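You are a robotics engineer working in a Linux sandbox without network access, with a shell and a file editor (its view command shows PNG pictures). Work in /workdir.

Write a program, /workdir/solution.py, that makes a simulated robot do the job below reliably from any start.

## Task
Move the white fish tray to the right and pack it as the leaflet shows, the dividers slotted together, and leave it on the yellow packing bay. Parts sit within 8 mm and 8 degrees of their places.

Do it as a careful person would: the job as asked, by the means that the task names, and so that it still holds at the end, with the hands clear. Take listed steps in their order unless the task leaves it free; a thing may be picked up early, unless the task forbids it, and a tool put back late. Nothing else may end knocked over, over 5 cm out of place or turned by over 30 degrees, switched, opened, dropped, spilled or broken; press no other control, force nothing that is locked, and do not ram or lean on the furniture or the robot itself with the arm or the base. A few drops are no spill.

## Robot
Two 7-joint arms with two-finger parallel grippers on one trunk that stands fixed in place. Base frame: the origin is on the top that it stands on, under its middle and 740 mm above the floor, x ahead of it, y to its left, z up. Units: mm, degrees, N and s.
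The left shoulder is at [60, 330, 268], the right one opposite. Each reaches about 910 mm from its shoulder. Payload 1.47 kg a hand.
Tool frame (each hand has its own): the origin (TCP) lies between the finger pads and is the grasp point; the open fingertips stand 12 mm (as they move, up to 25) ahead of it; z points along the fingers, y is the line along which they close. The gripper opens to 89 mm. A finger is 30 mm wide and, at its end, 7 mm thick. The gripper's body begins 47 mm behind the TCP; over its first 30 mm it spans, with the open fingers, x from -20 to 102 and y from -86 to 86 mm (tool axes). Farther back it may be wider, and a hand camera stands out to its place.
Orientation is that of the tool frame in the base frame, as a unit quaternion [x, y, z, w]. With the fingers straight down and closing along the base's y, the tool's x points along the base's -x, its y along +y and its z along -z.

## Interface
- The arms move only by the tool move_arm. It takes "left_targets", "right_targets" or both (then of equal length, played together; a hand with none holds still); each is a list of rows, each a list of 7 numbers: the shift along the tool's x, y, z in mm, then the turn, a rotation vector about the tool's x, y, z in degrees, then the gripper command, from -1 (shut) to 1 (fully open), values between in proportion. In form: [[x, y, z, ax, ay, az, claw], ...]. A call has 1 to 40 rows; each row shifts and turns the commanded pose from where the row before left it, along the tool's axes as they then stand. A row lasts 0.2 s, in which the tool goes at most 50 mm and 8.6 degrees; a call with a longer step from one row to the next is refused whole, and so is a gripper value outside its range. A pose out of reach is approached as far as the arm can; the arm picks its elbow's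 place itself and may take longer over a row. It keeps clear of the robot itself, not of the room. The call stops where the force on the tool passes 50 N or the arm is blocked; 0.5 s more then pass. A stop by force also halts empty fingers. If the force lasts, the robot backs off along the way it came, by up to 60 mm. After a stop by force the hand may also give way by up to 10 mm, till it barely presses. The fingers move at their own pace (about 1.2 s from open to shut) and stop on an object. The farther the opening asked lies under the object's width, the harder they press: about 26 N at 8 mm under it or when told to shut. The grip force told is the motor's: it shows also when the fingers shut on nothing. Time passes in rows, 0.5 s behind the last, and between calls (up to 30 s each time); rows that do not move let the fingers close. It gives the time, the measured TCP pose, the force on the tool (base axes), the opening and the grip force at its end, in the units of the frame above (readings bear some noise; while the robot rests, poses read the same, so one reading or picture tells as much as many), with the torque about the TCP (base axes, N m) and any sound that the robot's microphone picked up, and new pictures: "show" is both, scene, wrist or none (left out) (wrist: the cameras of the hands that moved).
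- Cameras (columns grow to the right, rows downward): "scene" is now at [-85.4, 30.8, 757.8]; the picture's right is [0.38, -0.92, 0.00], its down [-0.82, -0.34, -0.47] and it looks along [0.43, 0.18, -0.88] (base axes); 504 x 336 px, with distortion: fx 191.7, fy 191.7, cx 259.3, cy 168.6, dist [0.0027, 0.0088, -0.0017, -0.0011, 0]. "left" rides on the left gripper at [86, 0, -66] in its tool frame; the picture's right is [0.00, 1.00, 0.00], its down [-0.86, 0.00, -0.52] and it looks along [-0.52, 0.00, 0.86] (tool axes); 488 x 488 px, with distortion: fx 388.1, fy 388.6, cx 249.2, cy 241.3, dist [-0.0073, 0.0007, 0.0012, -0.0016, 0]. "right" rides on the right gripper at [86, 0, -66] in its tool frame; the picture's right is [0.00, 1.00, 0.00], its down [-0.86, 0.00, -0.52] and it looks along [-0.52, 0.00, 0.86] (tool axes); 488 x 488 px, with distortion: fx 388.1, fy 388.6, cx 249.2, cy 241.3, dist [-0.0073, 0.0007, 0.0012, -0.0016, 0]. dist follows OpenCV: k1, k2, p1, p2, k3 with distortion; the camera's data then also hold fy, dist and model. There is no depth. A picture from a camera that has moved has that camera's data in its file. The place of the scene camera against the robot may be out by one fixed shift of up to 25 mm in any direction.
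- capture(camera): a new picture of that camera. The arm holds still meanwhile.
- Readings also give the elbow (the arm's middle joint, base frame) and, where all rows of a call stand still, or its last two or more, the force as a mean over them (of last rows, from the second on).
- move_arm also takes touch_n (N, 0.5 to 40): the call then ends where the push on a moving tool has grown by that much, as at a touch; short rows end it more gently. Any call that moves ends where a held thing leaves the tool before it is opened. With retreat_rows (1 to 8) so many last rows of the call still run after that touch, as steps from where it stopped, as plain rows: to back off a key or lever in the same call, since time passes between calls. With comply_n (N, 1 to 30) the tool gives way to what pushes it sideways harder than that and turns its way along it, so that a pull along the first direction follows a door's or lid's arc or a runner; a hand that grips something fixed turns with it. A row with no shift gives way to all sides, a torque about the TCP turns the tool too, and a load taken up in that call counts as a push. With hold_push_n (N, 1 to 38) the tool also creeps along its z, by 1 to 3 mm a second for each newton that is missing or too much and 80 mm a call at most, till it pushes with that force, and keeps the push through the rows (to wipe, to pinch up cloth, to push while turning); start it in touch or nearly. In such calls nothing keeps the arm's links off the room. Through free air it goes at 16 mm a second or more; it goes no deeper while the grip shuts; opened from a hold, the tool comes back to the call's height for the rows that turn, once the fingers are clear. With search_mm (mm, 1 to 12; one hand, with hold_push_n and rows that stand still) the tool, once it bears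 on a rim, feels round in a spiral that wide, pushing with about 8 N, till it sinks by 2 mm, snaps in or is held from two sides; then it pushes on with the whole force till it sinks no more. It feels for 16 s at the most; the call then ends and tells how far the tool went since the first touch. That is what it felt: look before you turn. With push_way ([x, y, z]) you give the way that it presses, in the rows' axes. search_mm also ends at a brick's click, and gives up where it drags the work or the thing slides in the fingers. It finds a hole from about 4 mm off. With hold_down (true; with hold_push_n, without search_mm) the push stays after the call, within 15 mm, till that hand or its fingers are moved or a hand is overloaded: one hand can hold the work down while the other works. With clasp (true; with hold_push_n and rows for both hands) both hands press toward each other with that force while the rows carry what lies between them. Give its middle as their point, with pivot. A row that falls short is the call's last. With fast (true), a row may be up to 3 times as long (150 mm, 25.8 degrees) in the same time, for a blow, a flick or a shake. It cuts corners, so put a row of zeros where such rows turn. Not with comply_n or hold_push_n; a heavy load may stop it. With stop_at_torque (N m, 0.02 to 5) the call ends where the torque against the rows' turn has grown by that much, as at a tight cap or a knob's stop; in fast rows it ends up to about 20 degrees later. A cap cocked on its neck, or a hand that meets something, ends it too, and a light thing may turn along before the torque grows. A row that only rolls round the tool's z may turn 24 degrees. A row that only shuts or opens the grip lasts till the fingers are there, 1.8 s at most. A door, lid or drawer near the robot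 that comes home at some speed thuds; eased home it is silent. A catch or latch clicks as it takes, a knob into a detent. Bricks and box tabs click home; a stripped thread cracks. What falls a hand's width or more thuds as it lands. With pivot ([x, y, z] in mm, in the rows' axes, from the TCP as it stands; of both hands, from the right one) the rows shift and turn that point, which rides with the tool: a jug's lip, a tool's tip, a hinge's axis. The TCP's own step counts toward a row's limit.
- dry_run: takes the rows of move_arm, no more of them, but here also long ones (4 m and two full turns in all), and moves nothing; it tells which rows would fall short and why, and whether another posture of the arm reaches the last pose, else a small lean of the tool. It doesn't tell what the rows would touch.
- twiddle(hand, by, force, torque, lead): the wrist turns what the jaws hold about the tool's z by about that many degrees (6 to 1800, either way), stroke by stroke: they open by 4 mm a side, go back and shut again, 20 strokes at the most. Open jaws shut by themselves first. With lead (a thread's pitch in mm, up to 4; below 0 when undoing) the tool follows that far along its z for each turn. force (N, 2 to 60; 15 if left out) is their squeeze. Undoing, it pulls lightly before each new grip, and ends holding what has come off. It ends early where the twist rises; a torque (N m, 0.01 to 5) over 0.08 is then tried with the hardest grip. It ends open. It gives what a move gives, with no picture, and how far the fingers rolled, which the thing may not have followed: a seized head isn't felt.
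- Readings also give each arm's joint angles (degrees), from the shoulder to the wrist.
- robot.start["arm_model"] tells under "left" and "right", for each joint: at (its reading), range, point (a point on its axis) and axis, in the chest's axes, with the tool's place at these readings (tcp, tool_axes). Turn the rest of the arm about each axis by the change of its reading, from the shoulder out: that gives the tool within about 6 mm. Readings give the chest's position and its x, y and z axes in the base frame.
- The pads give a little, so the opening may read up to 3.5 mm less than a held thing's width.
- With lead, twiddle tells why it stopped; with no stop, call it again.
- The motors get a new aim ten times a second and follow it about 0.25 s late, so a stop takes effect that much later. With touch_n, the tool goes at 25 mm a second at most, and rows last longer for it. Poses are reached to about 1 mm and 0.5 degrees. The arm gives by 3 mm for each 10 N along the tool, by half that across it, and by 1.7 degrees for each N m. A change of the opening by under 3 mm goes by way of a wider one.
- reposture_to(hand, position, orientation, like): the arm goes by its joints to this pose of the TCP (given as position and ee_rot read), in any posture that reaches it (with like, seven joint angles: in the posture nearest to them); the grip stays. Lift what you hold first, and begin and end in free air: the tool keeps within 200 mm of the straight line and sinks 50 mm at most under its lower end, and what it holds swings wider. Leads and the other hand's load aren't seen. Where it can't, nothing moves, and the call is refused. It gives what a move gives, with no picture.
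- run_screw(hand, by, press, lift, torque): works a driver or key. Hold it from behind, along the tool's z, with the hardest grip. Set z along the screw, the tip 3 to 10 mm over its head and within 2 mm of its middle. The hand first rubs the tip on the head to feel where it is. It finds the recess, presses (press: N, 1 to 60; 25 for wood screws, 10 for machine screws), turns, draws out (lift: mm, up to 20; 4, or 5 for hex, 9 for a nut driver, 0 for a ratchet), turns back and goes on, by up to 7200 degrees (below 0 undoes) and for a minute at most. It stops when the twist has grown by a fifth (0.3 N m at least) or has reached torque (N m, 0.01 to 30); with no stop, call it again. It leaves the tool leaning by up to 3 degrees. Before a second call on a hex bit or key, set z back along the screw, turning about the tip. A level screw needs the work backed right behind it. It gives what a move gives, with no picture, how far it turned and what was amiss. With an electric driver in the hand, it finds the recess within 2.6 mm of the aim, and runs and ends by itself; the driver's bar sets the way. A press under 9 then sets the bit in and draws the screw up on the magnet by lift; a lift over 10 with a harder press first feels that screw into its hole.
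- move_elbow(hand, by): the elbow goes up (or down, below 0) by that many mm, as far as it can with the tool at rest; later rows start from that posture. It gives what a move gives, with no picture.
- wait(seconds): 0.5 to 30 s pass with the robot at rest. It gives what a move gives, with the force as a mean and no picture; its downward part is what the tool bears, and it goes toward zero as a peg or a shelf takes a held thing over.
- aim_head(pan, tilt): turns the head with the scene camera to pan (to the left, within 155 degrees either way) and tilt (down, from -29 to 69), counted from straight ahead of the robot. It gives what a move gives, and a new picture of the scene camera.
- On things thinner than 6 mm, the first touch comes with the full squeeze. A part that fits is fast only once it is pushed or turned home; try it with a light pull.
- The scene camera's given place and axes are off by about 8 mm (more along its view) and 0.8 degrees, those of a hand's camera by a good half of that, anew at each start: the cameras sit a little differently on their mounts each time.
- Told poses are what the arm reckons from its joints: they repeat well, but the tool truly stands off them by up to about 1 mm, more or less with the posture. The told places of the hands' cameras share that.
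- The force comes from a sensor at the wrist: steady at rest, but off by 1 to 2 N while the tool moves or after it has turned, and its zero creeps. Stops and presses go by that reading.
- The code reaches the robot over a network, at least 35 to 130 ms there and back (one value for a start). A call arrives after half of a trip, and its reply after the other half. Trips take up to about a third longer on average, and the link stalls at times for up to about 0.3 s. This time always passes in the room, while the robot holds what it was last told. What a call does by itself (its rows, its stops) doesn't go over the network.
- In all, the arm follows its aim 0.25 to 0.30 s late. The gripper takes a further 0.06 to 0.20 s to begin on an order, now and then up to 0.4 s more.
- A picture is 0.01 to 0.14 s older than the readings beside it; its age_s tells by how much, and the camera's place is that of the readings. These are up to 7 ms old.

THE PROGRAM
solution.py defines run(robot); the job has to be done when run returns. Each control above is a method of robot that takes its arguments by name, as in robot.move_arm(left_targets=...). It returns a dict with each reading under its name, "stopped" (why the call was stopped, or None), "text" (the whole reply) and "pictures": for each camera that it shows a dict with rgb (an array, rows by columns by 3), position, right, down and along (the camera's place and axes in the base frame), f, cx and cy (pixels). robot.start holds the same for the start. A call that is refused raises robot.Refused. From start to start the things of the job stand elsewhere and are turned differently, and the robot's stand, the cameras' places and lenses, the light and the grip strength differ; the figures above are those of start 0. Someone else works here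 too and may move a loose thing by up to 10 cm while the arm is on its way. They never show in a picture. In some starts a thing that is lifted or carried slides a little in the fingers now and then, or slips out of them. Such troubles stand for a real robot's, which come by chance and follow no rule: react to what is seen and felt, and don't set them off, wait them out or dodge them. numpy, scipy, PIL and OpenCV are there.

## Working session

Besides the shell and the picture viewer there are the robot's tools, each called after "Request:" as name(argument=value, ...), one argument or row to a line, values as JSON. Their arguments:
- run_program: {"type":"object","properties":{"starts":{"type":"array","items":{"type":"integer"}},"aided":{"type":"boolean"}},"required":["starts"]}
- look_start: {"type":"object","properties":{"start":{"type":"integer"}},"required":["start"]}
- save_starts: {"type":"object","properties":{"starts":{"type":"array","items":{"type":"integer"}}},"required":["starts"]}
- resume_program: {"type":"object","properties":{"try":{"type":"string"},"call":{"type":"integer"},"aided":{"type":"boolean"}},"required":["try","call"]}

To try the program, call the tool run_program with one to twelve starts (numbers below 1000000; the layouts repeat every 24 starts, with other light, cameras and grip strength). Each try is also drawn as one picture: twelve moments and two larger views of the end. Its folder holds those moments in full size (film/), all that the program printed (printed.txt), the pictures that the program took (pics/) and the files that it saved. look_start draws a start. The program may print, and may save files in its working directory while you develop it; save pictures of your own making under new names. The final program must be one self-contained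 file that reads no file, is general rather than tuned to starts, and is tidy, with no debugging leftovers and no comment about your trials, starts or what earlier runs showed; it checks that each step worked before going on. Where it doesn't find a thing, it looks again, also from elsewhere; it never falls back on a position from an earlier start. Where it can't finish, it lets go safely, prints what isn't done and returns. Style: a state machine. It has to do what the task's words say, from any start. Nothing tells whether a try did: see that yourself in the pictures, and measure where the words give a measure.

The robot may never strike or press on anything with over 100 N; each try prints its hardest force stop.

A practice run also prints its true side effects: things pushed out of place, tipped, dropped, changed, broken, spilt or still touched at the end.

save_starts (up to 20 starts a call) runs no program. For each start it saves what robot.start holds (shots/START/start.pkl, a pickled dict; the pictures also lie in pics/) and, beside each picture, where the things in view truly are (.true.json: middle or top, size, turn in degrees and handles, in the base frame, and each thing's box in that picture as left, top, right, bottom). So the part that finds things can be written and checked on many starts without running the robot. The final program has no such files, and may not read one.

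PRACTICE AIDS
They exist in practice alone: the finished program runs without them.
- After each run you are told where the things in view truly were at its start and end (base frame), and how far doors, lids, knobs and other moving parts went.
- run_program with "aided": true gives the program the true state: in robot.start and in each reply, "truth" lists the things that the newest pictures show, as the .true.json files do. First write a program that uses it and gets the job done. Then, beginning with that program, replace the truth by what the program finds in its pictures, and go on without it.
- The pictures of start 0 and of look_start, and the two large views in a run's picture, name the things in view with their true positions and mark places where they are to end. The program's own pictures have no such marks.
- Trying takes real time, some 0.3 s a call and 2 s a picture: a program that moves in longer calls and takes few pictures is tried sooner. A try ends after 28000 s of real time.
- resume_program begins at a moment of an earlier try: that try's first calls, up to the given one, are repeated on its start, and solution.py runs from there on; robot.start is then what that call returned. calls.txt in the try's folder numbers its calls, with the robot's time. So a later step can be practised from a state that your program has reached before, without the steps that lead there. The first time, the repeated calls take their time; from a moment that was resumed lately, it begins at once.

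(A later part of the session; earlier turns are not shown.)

```bash
cd /workdir && ls && cat mk.sh && wc -l src/* && cat src/a_vision.py
```

```text
__pycache__
dev
lg.sh
mk.sh
pics
runs
shots
solution.py
src
src_v1
start0
tab.py
#!/bin/sh
cd /workdir; if [ "$1" = final ]; then cat src/a_vision.py src/b_arm.py src/c_job.py > solution.py; else cat src/a_vision.py src/b_arm.py src/c_job.py src/z_dev.py $1 > solution.py; fi; python3 -m py_compile solution.py
  427 src/a_vision.py
  141 src/b_arm.py
  512 src/c_job.py
   57 src/z_dev.py
 1137 total
"""Slide the fish tray onto the packing bay and pack it as the leaflet shows.

Units are mm, degrees and N. Things are found by fitting their outlines to colour edges.
"""
import itertools
import math
from collections import Counter
from contextlib import suppress

import cv2
import numpy as np
from scipy.optimize import least_squares
from scipy.spatial.transform import Rotation

UP = np.array([0.0, 0.0, 1.0])


# ---------------------------------------------------------------- geometry

class Pose:
    """A rigid frame: origin p and axes R."""

    def __init__(self, p=(0, 0, 0), R=np.eye(3)):
        self.p, self.R = np.array(p, float), np.array(R, float)

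    def __matmul__(self, other):
        return Pose(self(other.p), self.R @ other.R)

    def __call__(self, points):
        return np.asarray(points, float) @ self.R.T + self.p

    def __add__(self, shift):
        return Pose(self.p + shift, self.R)

    def inverse(self):
        return Pose(-self.p @ self.R, self.R.T)

    def nudged(self, step):
        """This frame after a shift and a rotation vector in its own axes."""
        return self @ Pose(step[:3], cv2.Rodrigues(np.radians(np.array(step[3:], float)))[0])

    def step_to(self, other):
        step = self.inverse() @ other
        return np.r_[step.p, Rotation.from_matrix(step.R).as_rotvec(degrees=True)]

    def at_height(self, z):
        return Pose([*self.p[:2], z], self.R)

    @property
    def yaw(self):
        return math.degrees(math.atan2(self.R[1, 0], self.R[0, 0]))

    @property
    def tilt(self):
        return math.degrees(math.acos(np.clip(self.R[2, 2], -1, 1)))


def place(x=0.0, y=0.0, z=0.0, yaw=0.0, pitch=0.0, roll=0.0):
    """An upright frame; pitch raises its +x end, roll raises its +y side."""
    return Pose((x, y, z), Rotation.from_euler("ZXY", [yaw, roll, -pitch], degrees=True).as_matrix())


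def ring(length, width, z, radius=0.0):
    """Points round a level rectangle with rounded corners."""
    arc = np.radians(np.linspace(0, 90, 5 if radius else 1))
    return [(sx * (length / 2 - radius + radius * math.cos(a)), sy * (width / 2 - radius + radius * math.sin(a)), z)
            for sx in (-1, 1) for sy in (-1, 1) for a in arc]


def lattice(corners):
    """Points spread through the box that holds the corners."""
    middle, size = (corners.min(axis=0) + corners.max(axis=0)) / 2, np.ptp(corners, axis=0)
    shares = (np.linspace(-0.49, 0.49, max(5, int(size[0] / 12))),
              (-0.38, 0.38) if size[1] > 10 else (0,), (-0.45, 0, 0.45) if size[2] > 10 else (0,))
    return middle + np.array(list(itertools.product(*shares))) * size


def facing(pose):
    """Of a thing's two equal poses, end for end, the one that points away from the robot."""
    return pose if abs(pose.yaw) <= 90 else pose @ place(yaw=180)


def agree(a, b, distance, angle):
    step = a.step_to(b)
    return np.linalg.norm(step[:3]) < distance and np.linalg.norm(step[3:]) < angle


def tip_reach(opening):
    """How far the fingertips stand ahead of the TCP."""
    return math.sqrt(55 ** 2 - (opening / 2 - 9) ** 2) - 30


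# ---------------------------------------------------------------- things

class Kind:
    """A kind of thing. Its frame lies under its middle, x along its length.

    outlines: (colour, corners of a convex solid, 1 if the colour is inside it or -1 if around it).
    levels: heights at which its footprint shows the first outline's colour.
    bare: points that lack that colour, and so tell its top from its bottom.
    cue: a colour of it that stands out from the tray.
    """

    def __init__(self, name, size, levels, *outlines, bare=(), cue=None):
        self.name, self.size, self.levels = name, size, levels
        self.outlines = [(colour, np.array(points, float), side) for colour, points, side in outlines]
        self.colour = outlines[0][0]
        self.bare, self.cue = np.array(list(bare), float), cue or self.colour
        self.middle = place(z=size[2] / 2)


TAPE = 14.3
FILLET = ring(92.6, 52, 5.7, 10) + ring(91.6, 51.7, 26.4, 9.5) + ring(86.5, 46, 30, 7)
BRICK = ring(98, 53.4, 5, 5.5) + ring(97.2, 53.4, 19.5, 5.5) + ring(90.6, 48.5, 24, 4)
LABEL = ring(29.8, 29.8, 30)
UNDERSIDE = list(itertools.product((-36, -26, 26, 36), (-15, 0, 15), [0]))
LETTERING = list(itertools.product(range(-30, 31, 3), range(-12, 13, 3), [24]))
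BAY = Kind("packing bay", (444, 320, 0), [0],
           ("yellow", ring(444, 320, 0), 1), ("yellow", ring(444 - 2 * TAPE, 320 - 2 * TAPE, 0), -1))
TRAY = Kind("fish tray", (400, 275, 110), [100],
            ("white", ring(400, 274, 7, 27) + ring(400.5, 275, 100, 27) + ring(380.5, 252, 110, 34), 1))
LONG = Kind("long divider", (344, 4, 70), [25, 64], ("green", ring(344, 4, 0) + ring(344, 4, 70), 1),
            bare=itertools.product((-58.4, 58.4), [0], range(40, 68, 4)))
SHORT = Kind("short divider", (219, 4, 70), [25, 64], ("yellow", ring(219, 4, 0) + ring(219, 4, 70), 1),
             bare=itertools.product([0], [0], range(4, 32, 4)))
ICE = Kind("ice pack", (98, 54, 24), [20], ("blue", BRICK, 1), bare=LETTERING)
PACKED_ICE = Kind("ice pack", (98, 54, 24), [20], ("any blue", BRICK, 1), bare=LETTERING)
SALMON = Kind("salmon portion", (94, 52, 30), [24], ("orange", FILLET, 1), ("black", LABEL, 1), bare=UNDERSIDE)
COD = Kind("cod portion", (94, 52, 30), [24], ("cream", FILLET, 1), ("green", LABEL, 1), bare=UNDERSIDE, cue="green")
DIVIDERS = (LONG, SHORT)


# ---------------------------------------------------------------- vision

TABLE_CHROMA = np.array([-0.235, 0.265])
HAND_CAMERA = Pose((86, 0, 66), np.array([[0, -1, 0], [-0.856, 0, 0.517], [-0.517, 0, -0.856]]).T)
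MOUNT_PLAY = (3, 3, 4, 0.4, 0.4, 0.4)
ON_LEVEL = (50, 50, 0, 0, 0, 30)
CELL = 4.0


def sample(image, pixels, beyond=0.0):
    pixels = pixels.astype(np.float32)
    return cv2.remap(image, pixels[..., 0], pixels[..., 1], cv2.INTER_LINEAR, borderValue=beyond)


class Camera:
    """What is learnt about a camera: how it sits on its mount, and its colour cast."""

    def __init__(self):
        self.mount = np.zeros(6)
        self.cast = None


class Picture:
    def __init__(self, data, camera, opening=None):
        self.data, self.camera = data, camera
        axes = np.column_stack([data["right"], data["down"], data["along"]])
        self.told = Pose(data["position"], Rotation.from_matrix(axes).as_matrix())
        self.rgb = cv2.GaussianBlur(np.asarray(data["rgb"], np.float32), (0, 0), 0.7)
        logs = np.log(self.rgb + 4)
        chroma = logs[..., ::2] - logs[..., 1:2]
        table = np.linalg.norm(chroma - TABLE_CHROMA, axis=2) < 0.25
        table &= self.rgb[..., 1] < 130
        if camera.cast is None and table.mean() > 0.08:
            camera.cast = np.median(chroma[table], axis=0) - TABLE_CHROMA
        self.chroma = chroma if camera.cast is None else chroma - camera.cast
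        self.masks = {}
        self.clear = np.zeros(self.rgb.shape[:2], np.float32)
        self.clear[3:-3, 3:-3] = 1
        if opening is not None:
            self.hide_fingers(opening)

    def shade(self, points):
        """An image that is 1 where the convex solid with these corners shows."""
        hull = cv2.convexHull(np.round(self.project(points)).astype(np.int32))
        return cv2.fillConvexPoly(np.zeros_like(self.clear), hull, 1)

    def hide(self, points):
        self.clear *= 1 - self.shade(points)

    def hide_all_but(self, points):
        self.clear *= self.shade(points)

    def hide_thing(self, seen):
        length, width, height = seen.kind.size
        self.hide(seen.pose(ring(length + 10, width + 8, -3) + ring(length + 10, width + 8, height + 3)))

    def hide_fingers(self, opening):
        hand = self.told @ HAND_CAMERA.inverse()
        for side in (-1, 1):
            self.hide(hand([(x, side * (opening / 2 + y), z - tip_reach(opening))
                            for x in (-17, 17) for y, z in ((-1, -1), (9, -1), (16, 8), (-1, 50), (36, 50))]))

    def hide_tape(self, bay):
        """Keeps the bay's tape from passing for a yellow divider."""
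        corners = np.array(ring(BAY.size[0] - TAPE, BAY.size[1] - TAPE, 0))
        for strip in ([0, 1], [1, 3], [3, 2], [2, 0]):
            self.hide(bay(np.vstack(corners[strip, None] + ring(TAPE + 6, TAPE + 6, 0))))

    def project(self, points, mount=None):
        eye = self.told.nudged(self.camera.mount if mount is None else mount)
        ahead = (points - eye.p) @ eye.R
        x, y = np.moveaxis(np.clip(ahead[..., :2] / np.maximum(ahead[..., 2:], 1), -50, 50), -1, 0)
        k1, k2, p1, p2, k3 = self.data.get("dist", np.zeros(5))
        rr = x * x + y * y
        bent = rr < 3
        swell = rr * (k1 + rr * (k2 + rr * k3))
        u = x + bent * (x * swell + 2 * p1 * x * y + p2 * (rr + 2 * x * x))
        v = y + bent * (y * swell + 2 * p2 * x * y + p1 * (rr + 2 * y * y))
        return np.stack([self.data["f"] * u + self.data["cx"],
                         self.data.get("fy", self.data["f"]) * v + self.data["cy"]], -1)

    def mask(self, colour):
        if colour not in self.masks:
            red, blue = self.chroma[..., 0], self.chroma[..., 1]
            light = self.rgb.max(axis=2)
            glare = self.rgb.min(axis=2) > 235
            mask = {
                "yellow": lambda: (blue < -0.5) & (red > -0.15) & (red < 0.36) & (light > 45),
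                "green": lambda: (red < -0.27) & (blue < -0.08) & (light > 25),
                "orange": lambda: (red > 0.3) & (red + 0.55 * blue > 0.08) & (light > 50),
                "blue": lambda: (red < -0.42) & (blue > 0.05) & (light > 40) | (red < -0.2) & (blue > 0.1) & (light > 180),
                "any blue": lambda: (blue - red > 0.3) & (blue > 0.08),
                "black": lambda: (abs(red) < 0.25) & (abs(blue) < 0.25) & (light < 150),
                "white": lambda: (abs(red) < 0.12) & (abs(blue) < 0.13) & (light > 70) | glare,
                "cream": lambda: (abs(red - 0.06) < 0.13) & (abs(blue + 0.14) < 0.2) & (light > 85) | glare,
            }[colour]().astype(np.uint8)
            if colour == "orange":
                mask = cv2.morphologyEx(mask, cv2.MORPH_CLOSE, np.ones((5, 5), np.uint8))
                cv2.drawContours(mask, cv2.findContours(mask, cv2.RETR_EXTERNAL, cv2.CHAIN_APPROX_SIMPLE)[0], -1, 1, -1)
            self.masks[colour] = mask.astype(np.float32)
        return self.masks[colour]

    def likelihood(self, colour):
        """The colour's mask, softened, and undecided where the view is not clear."""
        return 0.5 + (cv2.GaussianBlur(self.mask(colour), (0, 0), 0.8) - 0.5) * self.clear


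class Edges:
    """Points along one outline of a thing, matched with the colour edges of one picture."""

    def __init__(self, picture, outline, pose, reach):
        colour, corners, side = outline
        pixels = picture.project(pose(corners))
        hull = cv2.convexHull(pixels.astype(np.float32), returnPoints=False)[:, 0]
        points, normals = [], []
        for a, b in zip(hull, np.roll(hull, -1)):
            run = pixels[b] - pixels[a]
            length = np.linalg.norm(run) + 1e-6
            count = int(np.clip(max(length / 4, min(length, 24 / len(hull))), 1, 80))
            points.append(corners[a] + np.outer((np.arange(count) + 0.5) / count, corners[b] - corners[a]))
            normals.append(np.tile(side * np.array([run[1], -run[0]]) / length, (count, 1)))
        points, normals = np.vstack(points), np.vstack(normals)
        expected = picture.project(pose(points))
        offsets = np.arange(-reach - 2, reach + 2.1, 0.5)
        lines = expected[:, None] + offsets[:, None] * normals[:, None]
        shades = 100 * picture.chroma if colour == "any blue" else picture.rgb
        shades, inside, clear = (sample(image, lines) for image in (shades, picture.mask(colour), picture.clear))
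        slope = np.linalg.norm(shades[:, 4:-2] - shades[:, 2:-4], axis=2)
        before, here, after = slope[:, :-2], slope[:, 1:-1], slope[:, 2:]
        merit = here * (here >= before) * (here > after) * (here > 4)
        merit *= (inside[:, :-8] - inside[:, 8:] > 0.4) * (clear[:, 4:-4] > 0.99)
        best = np.arange(len(points)), np.argmax(merit / (1 + (offsets[4:-4] / reach) ** 2), axis=1)
        peak = 0.25 * (after - before)[best] / np.maximum((2 * here - before - after)[best], 1e-6)
        found = merit[best] > 0
        self.picture, self.points, self.normals = picture, points[found], normals[found]
        self.pixels = (expected + (offsets[4:-4][best[1]] + peak)[:, None] * normals)[found]
        self.total, self.in_view = len(points), int((clear[:, len(offsets) // 2] > 0.99).sum())

    def misses(self, pose, mount=None):
        return np.sum((self.picture.project(pose(self.points), mount) - self.pixels) * self.normals, axis=1)


class Sighting:
    """A thing as it is believed to lie. freedom: how far each of its six coordinates may be off."""

    def __init__(self, kind, pose, freedom=ON_LEVEL):
        self.kind, self.pose, self.freedom = kind, pose, np.array(freedom, float)
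        self.match = self.in_view = self.cover = 0.0

    @property
    def turns(self):
        """The quarter turns about its length from its top to its uppermost face."""
        return round(math.atan2(-self.pose.R[2, 1], self.pose.R[2, 2]) / (math.pi / 2)) % 4

    @property
    def width(self):
        return self.kind.size[1 + self.turns % 2]

    @property
    def depth(self):
        return self.kind.size[2 - self.turns % 2]

    @property
    def face(self):
        """The frame on the middle of its uppermost face."""
        return facing(self.pose @ self.kind.middle @ place(roll=90 * self.turns) @ place(z=self.depth / 2))


def fit(sightings, pictures, reaches=(14, 8, 4, 2), cameras=()):
    """Refines the sightings, and the mounts of the given cameras, till outlines and edges agree."""
    guesses = [s.pose for s in sightings]
    scales = np.array([s.freedom for s in sightings] + [MOUNT_PLAY for _ in cameras])
    free = scales > 0

    def unpack(x):
        steps = np.zeros(scales.shape)
        steps[free] = x * scales[free]
        return [g.nudged(step) for g, step in zip(guesses, steps)], dict(zip(cameras, steps[len(guesses):]))

    def residuals(x):
        poses, mounts = unpack(x)
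        misses = np.concatenate([e.misses(pose, mounts.get(e.picture.camera))
                                 for pose, group in zip(poses, edges) for e in group]) / (reach / 4)
        return np.r_[np.sign(misses) * np.sqrt(np.log1p(misses ** 2)), x]

    x = np.zeros(free.sum())
    for reach in reaches:
        edges = [[Edges(picture, outline, s.pose, reach) for outline in s.kind.outlines for picture in pictures]
                 for s in sightings]
        x = least_squares(residuals, x, method="lm", xtol=1e-4, ftol=1e-4, x_scale=1.0).x
        poses, mounts = unpack(x)
        for s, pose in zip(sightings, poses):
            s.pose = pose
        for camera, mount in mounts.items():
            camera.mount = mount
    for s, group in zip(sightings, edges):
        counts = np.array([((abs(e.misses(s.pose)) < 0.75 * reach).sum(), e.in_view, e.total) for e in group])
        hits, in_view, total = counts.reshape(-1, len(pictures), 3).sum(axis=1).T
        s.match, s.in_view = np.mean(hits / np.maximum(in_view, 8)), in_view.sum() / total.sum()
    return sightings[0]


def align(sighting, pictures, spread, rounds=12, count=500):
    """Moves a rough sighting, by about the spread, to where its body lies best on its colours."""
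    bodies = [(lattice(corners), picture, picture.likelihood(colour))
              for colour, corners, _ in sighting.kind.outlines for picture in pictures]
    chance = np.random.default_rng(0)
    guess, best = sighting.pose, np.zeros((1, 6))
    for share in np.geomspace(1, 0.02, rounds):
        steps = np.vstack([best, chance.choice(best, count) + share * chance.normal(size=(count, 6)) * spread])
        origins = guess(steps[:, None, :3])
        axes = guess.R @ Rotation.from_rotvec(steps[:, 3:], degrees=True).as_matrix()
        covers = np.mean([sample(image, picture.project(origins + body @ axes.swapaxes(1, 2)), 0.5).mean(axis=1)
                          for body, picture, image in bodies], axis=0)
        best = steps[np.argsort(-covers)[:count // 25]]
    sighting.pose, sighting.cover = guess.nudged(best[0]), covers.max()
    return sighting


def ground(area, height=0.0, border=0.0):
    """A level grid of points over area = (x from, x to, y from, y to)."""
    xs, ys = (np.arange(low - border, high + border, CELL) for low, high in (area[:2], area[2:]))
    return np.stack(np.meshgrid(xs, ys, [height], indexing="ij"), -1)[:, :, 0]


def footprint(kind, yaw):
    """A kernel that answers 1 to the kind's footprint, standing clear, in a view from above."""
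    length, width = kind.size[0], max(kind.size[1], 1.5 * CELL)
    half = math.ceil((math.hypot(length, width) / 2 + 25) / CELL)
    grid = np.mgrid[-half:half + 1, -half:half + 1].T.swapaxes(0, 1) * CELL @ place(yaw=yaw).R[:2, :2]
    outside = np.max(abs(grid) - [length / 2, width / 2], axis=2)
    body, margin = outside < 0, (outside > 7) & (outside < 19)
    if kind is BAY:
        body, margin = body & (outside > -TAPE), margin | (abs(outside + TAPE + 13) < 6)
    return (body / body.sum() - margin / margin.sum()).astype(np.float32)


def search(kind, picture, area, yaws, count=1):
    """The likeliest rough poses of things of a kind that stand on the table within the area."""
    points = ground(area, border=kind.size[0] / 2 + 40)
    mask = picture.mask(kind.colour) * picture.clear
    above = np.min([sample(mask, picture.project(points + level * UP)) for level in kind.levels], axis=0)
    answers = np.array([cv2.filter2D(above, -1, footprint(kind, yaw), borderType=cv2.BORDER_CONSTANT) for yaw in yaws])
    best = answers.max(axis=0) * np.all((points[..., :2] >= area[::2]) & (points[..., :2] <= area[1::2]), axis=2)
    poses = []
    while len(poses) < count and best.max() > 0.12:
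        i, j = np.unravel_index(best.argmax(), best.shape)
        poses.append(place(*points[i, j], yaws[answers[:, i, j].argmax()]))
        near = abs(poses[-1].inverse()(points)[..., :2]) < 0.7 * np.array(kind.size[:2]) + 15
        best[near.all(axis=2)] = 0
    return poses


def patches(colour, picture, area, height=30.0):
    """The middles of a colour's patches within the area, turned along their length, the largest first."""
    points = ground(area, height)
    above = (sample(picture.mask(colour) * picture.clear, picture.project(points)) > 0.5).astype(np.uint8)
    count, labels = cv2.connectedComponents(cv2.dilate(above, np.ones((3, 3))))
    groups = sorted((points[labels * above == label] for label in range(1, count)), key=len, reverse=True)
    poses = []
    for group in groups:
        if len(group) >= 15:
            middle, (length, width), yaw = cv2.minAreaRect(group[:, :2].astype(np.float32))
            poses.append(place(*middle, height, yaw + 90 * (width > length)))
    return poses


def find_standing(kind, picture, area, count=1, least=0.5):
    """Sightings of things of a kind that stand upright on the table or in the rack."""
    found = []
    for pose in search(kind, picture, area, np.arange(-90, 90, 2 if kind in DIVIDERS else 6), count):
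        if kind in DIVIDERS:
            seen = align(Sighting(kind, pose + 4 * UP, (1, 3, 0, 0, 0, 1)), [picture], (30, 3, 0, 0, 0, 1))
            if seen.cover > 0.75:
                found.append(fit([seen], [picture], (6, 4, 2)))
        else:
            found.append(fit([Sighting(kind, pose)], [picture]))
    return [seen for seen in found if seen.match > least and seen.in_view > 0.6]


def find_lying(kind, pictures, area):
    """The best sighting of a thing of a kind, whichever way up it lies, or None."""
    def merit(seen):
        bare = np.mean([sample(p.likelihood(kind.colour), p.project(seen.pose(kind.bare))[None]) for p in pictures])
        return seen.match + seen.cover - bare + 0.03 * seen.pose.R[2, 2]

    roughs = patches(kind.colour, pictures[0], area)[:4]
    if kind.cue != kind.colour:
        roughs += [rough @ place(yaw=yaw) for rough in patches(kind.cue, pictures[0], area)[:2] for yaw in (0, 90)]
    found = []
    for rough, roll in itertools.product(roughs, range(0, 360, 60 if kind in DIVIDERS else 90)):
        seen = Sighting(kind, rough @ place(roll=roll) @ kind.middle.inverse(), (3, 3, 3, 3, 2, 2))
        if align(seen, pictures, (20, 15, 15, 15, 5, 6)).cover > 0.6:
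            found.append(fit([seen], pictures, (8, 4, 2)))
    return max((seen for seen in found if seen.match > 0.4 and seen.in_view > 0.4), key=merit, default=None)
```

```bash
cd /workdir && cat src/b_arm.py && cat src/z_dev.py && cat lg.sh && ls dev runs | head -150
```

```text
# ---------------------------------------------------------------- arms

FLIP = np.array([1.0, -1.0, -1.0])
FULL_OPENING = 88.9
SHOULDER = (60.0, 330.0)
CLEAR_HEIGHT = 200.0


class Setback(Exception):
    """A step did not work out."""


def viewpoint(target, distance, yaw=0.0, pitch=20.0, roll=0.0):
    """The hand pose from which its camera looks at the target."""
    hand = place(yaw=yaw, pitch=pitch, roll=roll)
    return hand + (np.asarray(target, float) - (hand @ HAND_CAMERA)(distance * UP))


class Arm:
    """One arm. Its hand frame is the tool frame turned over: x toward the camera, z up the wrist.

    held: the pose, in the hand frame, of the part that it holds.
    """

    def __init__(self, robot, side):
        self.robot, self.side = robot, side
        self.camera = Camera()
        self.asked_opening = FULL_OPENING
        self.held = None
        self.read(robot.start)

    def read(self, reply):
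        axes = Rotation.from_quat(reply[self.side + "_ee_rot"]).as_matrix()
        self.pose = Pose(reply[self.side + "_position"], axes * FLIP)
        self.opening = reply[self.side + "_gripper_width"]
        return reply.get("stopped")

    def play(self, steps, **options):
        claw = min(1.0, 2 * self.asked_opening / FULL_OPENING - 1)
        rows = [[*map(float, step * np.tile(FLIP, 2)), float(claw)] for step in steps]
        for first in range(0, len(rows), 40):
            stopped = self.read(self.robot.move_arm(**{self.side + "_targets": rows[first:first + 40]}, **options))
            if stopped:
                return stopped
        return None

    def steps(self, goals, stride, swing):
        poses = [self.pose]
        for goal in goals:
            start = poses[-1]
            whole = start.step_to(goal)
            count = max(1, math.ceil(np.linalg.norm(whole[:3]) / stride), math.ceil(np.linalg.norm(whole[3:]) / swing))
            poses += [start.nudged(whole * i / count) for i in range(1, count + 1)]
        return [a.step_to(b) for a, b in zip(poses, poses[1:])]

    def move(self, *goals, stride=35.0, swing=7.0, exact=False):
        """Goes through free air by way of the goals."""
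        stopped = self.play(self.steps(goals, stride, swing))
        for _ in range(2):
            if stopped or agree(self.pose, goals[-1], *((1, 0.6) if exact else (5, 2))):
                break
            stopped = self.play(self.steps(goals[-1:], stride, swing))
        if stopped:
            raise Setback(stopped)
        if not agree(self.pose, goals[-1], *((2.5, 1.5) if exact else (25, 6))):
            raise Setback(f"the {self.side} arm does not reach its goal")

    def feel(self, *goals, stride=3.0, swing=2.0, force=4.0):
        """Goes gently by way of the goals; False if the hand meets something on the way."""
        for goal in goals:
            touched = None
            while stopped := self.play(self.steps([goal], stride, swing), touch_n=force):
                if "as was asked" not in stopped:
                    raise Setback(stopped)
                if touched is not None and np.linalg.norm(self.pose.p - goal.p) > touched - 1.5:
                    return False
                touched, stride = np.linalg.norm(self.pose.p - goal.p), min(stride, 1.5)
        return True

    def rise(self, height):
        if self.pose.p[2] < height:
            self.move(self.pose.at_height(height), stride=20)

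    def unwind(self, goal):
        """Goes to the goal by the joints, ending with the elbow up and the forearm untwisted."""
        sign = -1 if self.side == "left" else 1
        bearing = math.degrees(math.atan2(goal.p[1] + sign * SHOULDER[1], goal.p[0] - SHOULDER[0]))
        try:
            self.read(self.robot.reposture_to(
                hand=self.side, position=goal.p.tolist(), orientation=Rotation.from_matrix(goal.R * FLIP).as_quat().tolist(),
                like=[sign * bearing, -15, 0, 120, 0, 75, sign * (bearing - goal.yaw)]))
        except self.robot.Refused:
            self.move(goal)

    def grip(self, opening):
        self.asked_opening = opening
        stopped = self.play([np.zeros(6)] * 2)
        if stopped:
            raise Setback(stopped)

    def take(self, part):
        self.grip(max(part.width - 7, 0))
        if not -3 < self.opening - part.width < 4:
            raise Setback(f"the fingers missed the {part.kind.name}")
        held = self.pose.inverse() @ part.pose
        self.held = held + (0, -held(part.kind.middle.p)[1], 0)

    def still_holds(self):
        if self.opening < self.asked_opening + 2:
            self.held = None
        return self.held is not None

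    def carry(self, *poses, exact=False):
        """Moves the held part by way of the poses."""
        self.move(*(pose @ self.held.inverse() for pose in poses), stride=22, swing=6, exact=exact)

    def let_go(self, room):
        """Opens a crack first, so that a thin part settles between the fingers instead of toppling."""
        self.held, width = None, self.opening
        if room > 7:
            self.grip(width + 3.5)
        self.grip(width + room)
        self.move(self.pose @ place(z=30), stride=8)
        self.rise(CLEAR_HEIGHT)

    def drag(self, part, *shifts):
        """Presses the fingertips on the part and slides it by each shift in turn, counted from where it lies."""
        spot = place(*part.face.p, part.face.yaw) + tip_reach(0) * UP
        self.asked_opening = 0
        self.move(spot.at_height(CLEAR_HEIGHT))
        if self.feel(spot + -15 * UP, stride=5):
            raise Setback(f"the {part.kind.name} is not under the fingers")
        stopped = self.play([np.zeros(6)] * 3 + self.steps([self.pose + s for s in shifts], 4, 2), hold_push_n=5)
        if stopped:
            raise Setback(stopped)
        self.rise(CLEAR_HEIGHT)

    def look(self):
        return Picture(self.robot.capture(camera=self.side)["pictures"][self.side], self.camera, self.opening)


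# ================= development wrapper (not part of the final program)
import pickle, traceback, time as _time
np.set_printoptions(precision=1, suppress=True, linewidth=220)
_log = open('log.txt', 'w')
def log(*a): print(*a, file=_log, flush=True)
def _pp(p):
    y, r, q = Rotation.from_matrix(p.R).as_euler('ZXY', degrees=True); return str(np.r_[p.p, y, -q, r])
class _Robot:
    def __init__(s, r): s.r = r; s.start = r.start; s.Refused = r.Refused; s.n = 0; s.k = 0; s.last = r.start; s.truth = None; s.state = ''; s.known = {}
    def __getattr__(s, name):
        def call(**kw):
            s.n += 1
            try: r = getattr(s.r, name)(**kw)
            except s.r.Refused as e:
                log(f'  #{s.n} {name} REFUSED', e); raise
            if name == 'capture':
                s.k += 1; s.truth = r.get('truth'); c = kw['camera']; f = f'snap{s.k:03d}_{c}_{s.state}.pkl'
                pickle.dump({'pic': r['pictures'][c], 'truth': s.truth, 'last': {k: v for k, v in s.last.items() if k != 'pictures'}}, open(f, 'wb'))
                log(f'  #{s.n} {f}')
                for t in s.truth or []:
                    if 'centre' in t:
                        v = np.r_[t['centre'], (t['yaw'] + 45) % 180 - 45, t['tilt']]; K = s.known.setdefault(t['name'], [])
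                        if not any(abs(v - k).max() < 1.5 for k in K[-3:]): K.append(v); log('        TRUE', t['name'], v)
            elif name != 'dry_run':
                s.last = r; h = kw.get('hand') or ('left' if 'left_targets' in kw else 'right')
                p = Pose(r[h + '_position'], Rotation.from_quat(r[h + '_ee_rot']).as_matrix() * FLIP)
                log(f'  #{s.n}', name[:4], h[0], len(kw.get(h + '_targets', [])), {k: v for k, v in kw.items() if k.endswith('_n')} or '', r['clock'], _pp(p), 'F', np.array(r[h + '_wrist_force']), 'w', r[h + '_gripper_width'], r[h + '_grip_force'], 'j', np.round(r[h + '_joint angles']).astype(int), ('STOP ' + r['stopped']) if r['stopped'] else '', {k: v for k, v in r.items() if 'sound' in k or 'heard' in k} or '')
            r = dict(r); r.pop('truth', None)
            return r
        return call
_fit = fit
def fit(sightings, pictures, *a, **k):
    g = [s.pose for s in sightings]; out = _fit(sightings, pictures, *a, **k)
    for s, g in zip(sightings, g):
        e = ''; c = s.pose((0, 0, s.kind.size[2] / 2))
        ts = [t for t in _R.truth or [] if s.kind.name in t['name']]
        if ts:
            t = min(ts, key=lambda t: np.linalg.norm(c - t.get('centre', t.get('top'))))
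            e = 'ERR ' + str(np.r_[c - t.get('centre', t.get('top')), (s.pose.yaw - t['yaw'] + (0 if 'top' in t else 90)) % 180 - 90])
        log('      fit', s.kind.name, _pp(s.pose), 'step', g.step_to(s.pose), 'match %.2f view %.2f' % (s.match, s.in_view), e, 'cover %.2f' % s.cover if s.cover else '')
    for c in (a[1] if len(a) > 1 else k.get('cameras', ())): log('      mount', np.round(c.mount, 2).tolist())
    return out
def _wrap(name):
    f = getattr(Job, name)
    def g(self):
        _R.state = name; log('STATE', name, 'step', self.step, 'cpu %.0f' % _time.process_time())
        try: return f(self)
        except Exception as e:
            log('SETBACK' if isinstance(e, Setback) else traceback.format_exc(), e); raise
    g.__name__ = name; setattr(Job, name, g)
_names = list(vars(Job))
for _n in _names[_names.index('prepare'):_names.index('finish') + 1]: _wrap(_n)
def run(robot):
    global _R
    _R = _Robot(robot); Job(_R).run()
#!/bin/sh
sed 's/stopped in row [0-9]* ([a-z]* hand): //; s/the force on the tool changed by as much as was asked.*/touch/; s/  */ /g; s/\[ /[/g; s/ \]/]/g; s/-0\.\([] ]\)/0\1/g; s/\.\([] ]\)/\1/g'"; s/{'touch_n': \([0-9.]*\)}/t\1/" /workdir/runs/$1/log.txt
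dev:
base.py
base2.py
cam.py
colstat.py
insp.py
judge.py
kin.py
mont.py
p1.py
proto.py
shape.py
show.sh
slips.sh
t0.py
t1.py
t2.py
t3.py
t4.py
t5.py
t6.py
t7.py
t8.py
t9.py
track.py
vt.py

runs:
002_start1
004_start1
005_start1
006_start1
007_start0
007_start11
007_start14
007_start2
007_start3
007_start8
008_start2
009_start2
010_start0
011_start0
012_start0
013_start0
014_start0
015_start1
015_start14
015_start2
015_start3
015_start4
015_start5
015_start6
015_start8
016_start10
016_start12
016_start13
016_start15
016_start16
016_start17
016_start18
016_start19
016_start21
016_start22
016_start7
016_start9
017_start100
017_start101
017_start102
017_start103
017_start104
017_start105
017_start106
017_start107
017_start108
017_start20
017_start22
017_start23
```

```bash
cd /workdir && sed -n 1,270p src/c_job.py
```

```text
# ---------------------------------------------------------------- the job

FLOOR, RIM, WALL = 21.0, 110.0, 24.0
MOUTH = ring(342, 218, RIM, 20)
TRAY_GRIP = place(0, -125, 88)
SLOT, COLUMN, ROW = 58.4, 116.7, 56.5
LEAFLET = [
    (LONG, place(0, 0, FLOOR)),
    (SHORT, place(SLOT, 0, FLOOR, 90)), (SHORT, place(-SLOT, 0, FLOOR, 90)),
    (ICE, place(0, -ROW, FLOOR)), (ICE, place(0, ROW, FLOOR)),
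    (SALMON, place(COLUMN, -ROW, FLOOR)), (SALMON, place(-COLUMN, ROW, FLOOR)),
    (COD, place(COLUMN, ROW, FLOOR)), (COD, place(-COLUMN, -ROW, FLOOR)),
]
IN_TRAY = {ICE: PACKED_ICE}
FOOT_RADIUS = 81.5
TABLE_EDGE = 620.0
KNUCKLE_HEIGHT = 72.0
PARKED = place(330, -420, 330)
# Places to the left of the bay's middle: the dividers, the packs, a free lane beside the rack, a spare place.
RACK, STOCK, LANE, SPARE = 190.0, 390.0, 115.0, -340.0


def around(point, reach):
    return point[0] - reach, min(point[0] + reach, TABLE_EDGE), point[1] - reach, point[1] + reach


def grasp(part, along=0.0, pitch=0.0):
    """The hand's pose for gripping a part across its uppermost face."""
    face = part.face if part.face.tilt > 6 else place(*part.face.p, part.face.yaw)
    depth = 20 if part.width < 10 else 15
    return face @ place(along, 0, 7 - depth, pitch=pitch) @ place(z=tip_reach(part.width) - 7)


def hand_gap(kind):
    """How far from a part's middle each hand grips when both hold it."""
    return min(35.0, kind.size[0] / 4)


class Job:
    """The state machine: each state is a method that returns the next one."""

    def __init__(self, robot):
        self.robot = robot
        self.left, self.right = Arm(robot, "left"), Arm(robot, "right")
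        self.bay = self.tray = None
        self.leeway = 0.0
        self.step = 0
        self.placed = {}
        self.part = self.first_hold = None
        self.tries = Counter()

    def run(self):
        state = self.prepare
        while state:
            try:
                state = state()
            except (Setback, self.robot.Refused) as trouble:
                print(f"{state.__name__}: {trouble}")
                state = self.recover if self.may_try("recover", 25) else self.finish

    def may_try(self, what, limit):
        self.tries[what] += 1
        return self.tries[what] <= limit

    @property
    def kind(self):
        return LEAFLET[self.step][0]

    @property
    def seat(self):
        return LEAFLET[self.step][1]

    @property
    def berth(self):
        """Where the tray belongs: as near the bay's middle as the left arm's foot allows, less any leeway."""
        overlap = SHOULDER[0] + FOOT_RADIUS + TRAY.size[0] / 2 - self.bay.p[0]
        return self.bay + (max(overlap, 0), -self.leeway, 0)

    @property
    def missing(self):
        """The kinds of the parts that were fetched but are not in their places, the latest first."""
        steps = [step for step in range(len(LEAFLET)) if self.tries[step] and step not in self.placed]
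        return list(dict.fromkeys(LEAFLET[step][0] for step in reversed(steps)))

    # ---- states of the job

    def prepare(self):
        self.left.rise(400)
        self.right.rise(330)
        self.left.unwind(place(400, 560, 380, pitch=10))
        self.right.unwind(PARKED)
        return self.find_bay

    def find_bay(self):
        """Finds the bay, and from several views of its tape how the left camera sits."""
        for y in (250, 400, 100):
            self.left.move(viewpoint((340, y, 0), 520))
            pictures = [self.left.look()]
            rough = search(BAY, pictures[0], around((340, y), 200), np.arange(-20, 21, 2))
            if not rough:
                continue
            middle, corner = rough[0].p, rough[0]((190, 110, 0))
            for view in (viewpoint(middle, 400, 85, 0), viewpoint(corner, 290, 60, 10),
                         viewpoint(corner, 290, -40, 10), viewpoint(middle, 400, -85, 0)):
                self.left.move(view)
                pictures.append(self.left.look())
            bay = fit([Sighting(BAY, rough[0])], pictures, (20, 12, 6, 3, 2), [self.left.camera])
            if bay.match > 0.3:
                self.bay = bay.pose
                for seen in find_standing(LONG, pictures[0], around(self.bay.p, 260)):
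                    self.make_room(seen, seen.pose.p)
                return self.inspect
        raise Setback("the packing bay is not to be seen")

    def inspect(self):
        """Looks at the tray and what is in it, and picks the next thing to do."""
        top_view = self.locate_tray()
        if not agree(self.tray, self.berth, 5, 2) and self.may_try("tray", 12):
            return self.move_tray
        side_view = self.watch()
        fit([Sighting(TRAY, self.tray, np.zeros(6))], [side_view], cameras=[self.right.camera])
        self.check_seats(top_view, side_view)
        if len(self.placed) == len(LEAFLET):
            return self.finish
        self.step = min(set(range(len(LEAFLET))) - set(self.placed))
        if not self.may_try(self.step, 12):
            return self.finish
        for seen in self.placed.values():
            top_view.hide_thing(seen)
        if any(patches(IN_TRAY.get(kind, kind).cue, top_view, around(self.tray.p, 220)) for kind in self.missing):
            return self.search_tray
        return self.find_part

    def move_tray(self):
        """Slides the tray along the table by its wall, pinched lightly since the foam is brittle."""
        arm = self.right
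        arm.asked_opening = 50
        self.left.move(viewpoint(self.tray.p + (0, 30, 0), 540, 60, 15))
        for _ in range(4):
            aimed = self.tray @ TRAY_GRIP
            arm.move(aimed.at_height(CLEAR_HEIGHT), aimed.at_height(RIM + 35), exact=True)
            self.track_tray(self.left.look())
            if agree(aimed, self.tray @ TRAY_GRIP, 4, 2):
                break
        if not arm.feel(self.tray @ TRAY_GRIP):
            raise Setback("the fingers met the tray's rim")
        self.track_tray(self.left.look())
        if not agree(arm.pose, self.tray @ TRAY_GRIP, 6, 3):
            raise Setback("the tray has moved")
        arm.grip(WALL + 6)
        arm.grip(WALL - 2)
        short = self.berth + (8, -15, 0)
        squared = short + (0, 0.8 * (self.tray.p[1] - short.p[1]), 0)
        arm.move(squared @ TRAY_GRIP, stride=10, swing=2)
        self.left.move(viewpoint(self.berth.p, 540, 60, 15))
        arm.move(short @ TRAY_GRIP, stride=12, swing=2)
        for _ in range(3):
            slid = arm.pose @ TRAY_GRIP.inverse()
            self.tray = place(*slid.p[:2], 0, slid.yaw)
            self.track_tray(self.left.look())
            if agree(self.tray, self.berth, 1.2, 0.5):
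                break
            arm.feel(self.berth @ self.tray.inverse() @ arm.pose, swing=0.5)
        arm.grip(50)
        arm.rise(CLEAR_HEIGHT)
        self.take_watch()
        return self.inspect

    def find_part(self):
        """Looks over the table for the part that the leaflet shows next."""
        kind = self.kind
        if self.tries[self.step] % 4 == 0:
            return self.search_table
        first = (0, RACK) if kind in DIVIDERS else (0, STOCK)
        for number, (ahead, left) in enumerate([first, (60, STOCK - 100), (-60, STOCK + 80), (0, SPARE)]):
            target = self.beside_bay(left) + (ahead, 0, 0)
            picture = self.survey(kind, viewpoint(target, 480, pitch=26), unwind=not number)
            found = [s for s in find_standing(kind, picture, around(target, 300), 4) if not self.in_tray(s)]
            found = [s for s in found if s.match * s.in_view > 0.65 * max(t.match * t.in_view for t in found)]
            if found:
                handy = self.tray((2 * self.seat.p[0] * (kind not in DIVIDERS), 0, 0))
                self.part = min(found, key=lambda s: np.linalg.norm(s.pose.p - handy))
                return self.inspect if self.make_room(self.part, self.part.pose.p) else self.approach
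        return self.search_table

    def approach(self):
        """Hovers over the part and looks at it again from close by."""
        arm, thin = self.left, self.kind in DIVIDERS
        arm.asked_opening = self.part.width + 14
        for _ in range(4):
            aimed, hand = self.part.pose, self.part_grasp()
            arm.move(hand.at_height(CLEAR_HEIGHT + 40), hand + (100 if thin else 70) * UP)
            self.part = fit([Sighting(self.kind, aimed, (0, 5, 0, 0, 0, 2) if thin else ON_LEVEL)], [arm.look()])
            if self.part.match < 0.5:
                break
            if agree(aimed, self.part.pose, 6, 4):
                return self.pick
        raise Setback(f"the {self.kind.name} is not where it was")

    def pick(self):
        """Grips the part and lifts it. Beside a flat one, the fingertips feel for what it lies on."""
        arm, part, hand = self.left, self.part, self.part_grasp()
        arm.asked_opening = part.width + 14
        above = hand @ place(z=35)
        arm.move(above.at_height(min(arm.pose.p[2], above.p[2] + 150)), above, stride=20, exact=True)
        if not arm.feel(hand):
            depth = tip_reach(arm.opening) - part.face.inverse()(arm.pose.p)[2]
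            if depth < min(part.depth - 5, 8):
                arm.move(above)
                arm.rise(CLEAR_HEIGHT)
                return self.inspect if self.may_try(("blocked", self.step), 1) else self.jostle
            arm.move(arm.pose @ place(z=tip_reach(part.width) - tip_reach(arm.opening) - 1))
        if not part.turns:
            part.pose = facing(part.pose)
        arm.take(part)
        self.first_hold = arm.held
        arm.move(arm.pose @ place(z=25), stride=8)
        level = place(*part.face.p[:2], RIM + 20 + part.depth, part.face.yaw)
        arm.carry(level @ part.face.inverse() @ part.pose)
        if not arm.still_holds():
            raise Setback(f"the {part.kind.name} slipped out")
        return self.deliver()

    def slot_in(self):
        """Lowers a divider past the rim askew, where its ends have room, then squares it and seats it."""
        arm = self.left
        askew = place(yaw=10 if self.kind is LONG else -15)
        arm.carry(self.tray @ place(z=RIM + 15, yaw=20))
        side_view = self.watch()
        self.track_tray(side_view)
        self.check_hold(side_view, (8, 4, 2))
        seat = self.tray @ self.seat
        arm.carry(seat.at_height(RIM + 20) @ askew, seat.at_height(RIM + 6) @ askew, exact=True)
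        way = [seat.at_height(RIM - 9) @ askew, seat.at_height(RIM - 9)]
        if not arm.feel(*(pose @ arm.held.inverse() for pose in way), stride=1.5, swing=1):
            raise Setback(f"the {self.kind.name} met the rim")
        arm.carry(way[-1], exact=True)
        arm.feel(seat.at_height(FLOOR - 4) @ arm.held.inverse(), stride=2, force=5)
        if (arm.pose @ arm.held).p[2] > FLOOR + 11:
            raise Setback(f"the {self.kind.name} does not go home")
        arm.let_go(18)
        if self.kind is SHORT:
            self.leeway = 0.0
        return self.inspect

    def lay_in(self):
        """Lowers a pack as far into its cell as the knuckles allow, leaning away from the wall."""
        arm = self.left
        lean = place(roll=math.copysign(4, self.seat.p[1]))
        arm.carry((self.tray @ self.seat).at_height(RIM + 20) @ lean)
        self.track_tray(self.watch())
        self.check_hold(arm.look(), (30, 16, 8, 4))
        seat = self.tray @ self.seat @ lean
        arm.carry(seat.at_height(RIM + 20), seat.at_height(RIM + 8), exact=True)
        lowest = (seat @ arm.held.inverse()).at_height(KNUCKLE_HEIGHT + 3 * (self.seat.p[0] < 0))
        if not arm.feel(lowest):
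            if arm.pose.p[2] > lowest.p[2] + 8:
                raise Setback(f"the {self.kind.name} does not go into its cell")
            arm.move(arm.pose + 3 * UP)
        self.track_tray(self.watch())
        if not agree(seat, self.tray @ self.seat @ lean, 4, 3):
            raise Setback("the tray has moved")
        arm.let_go(5)
        self.leeway = 0.0
        return self.inspect

    # ---- states for parts that have fallen or lie badly
```

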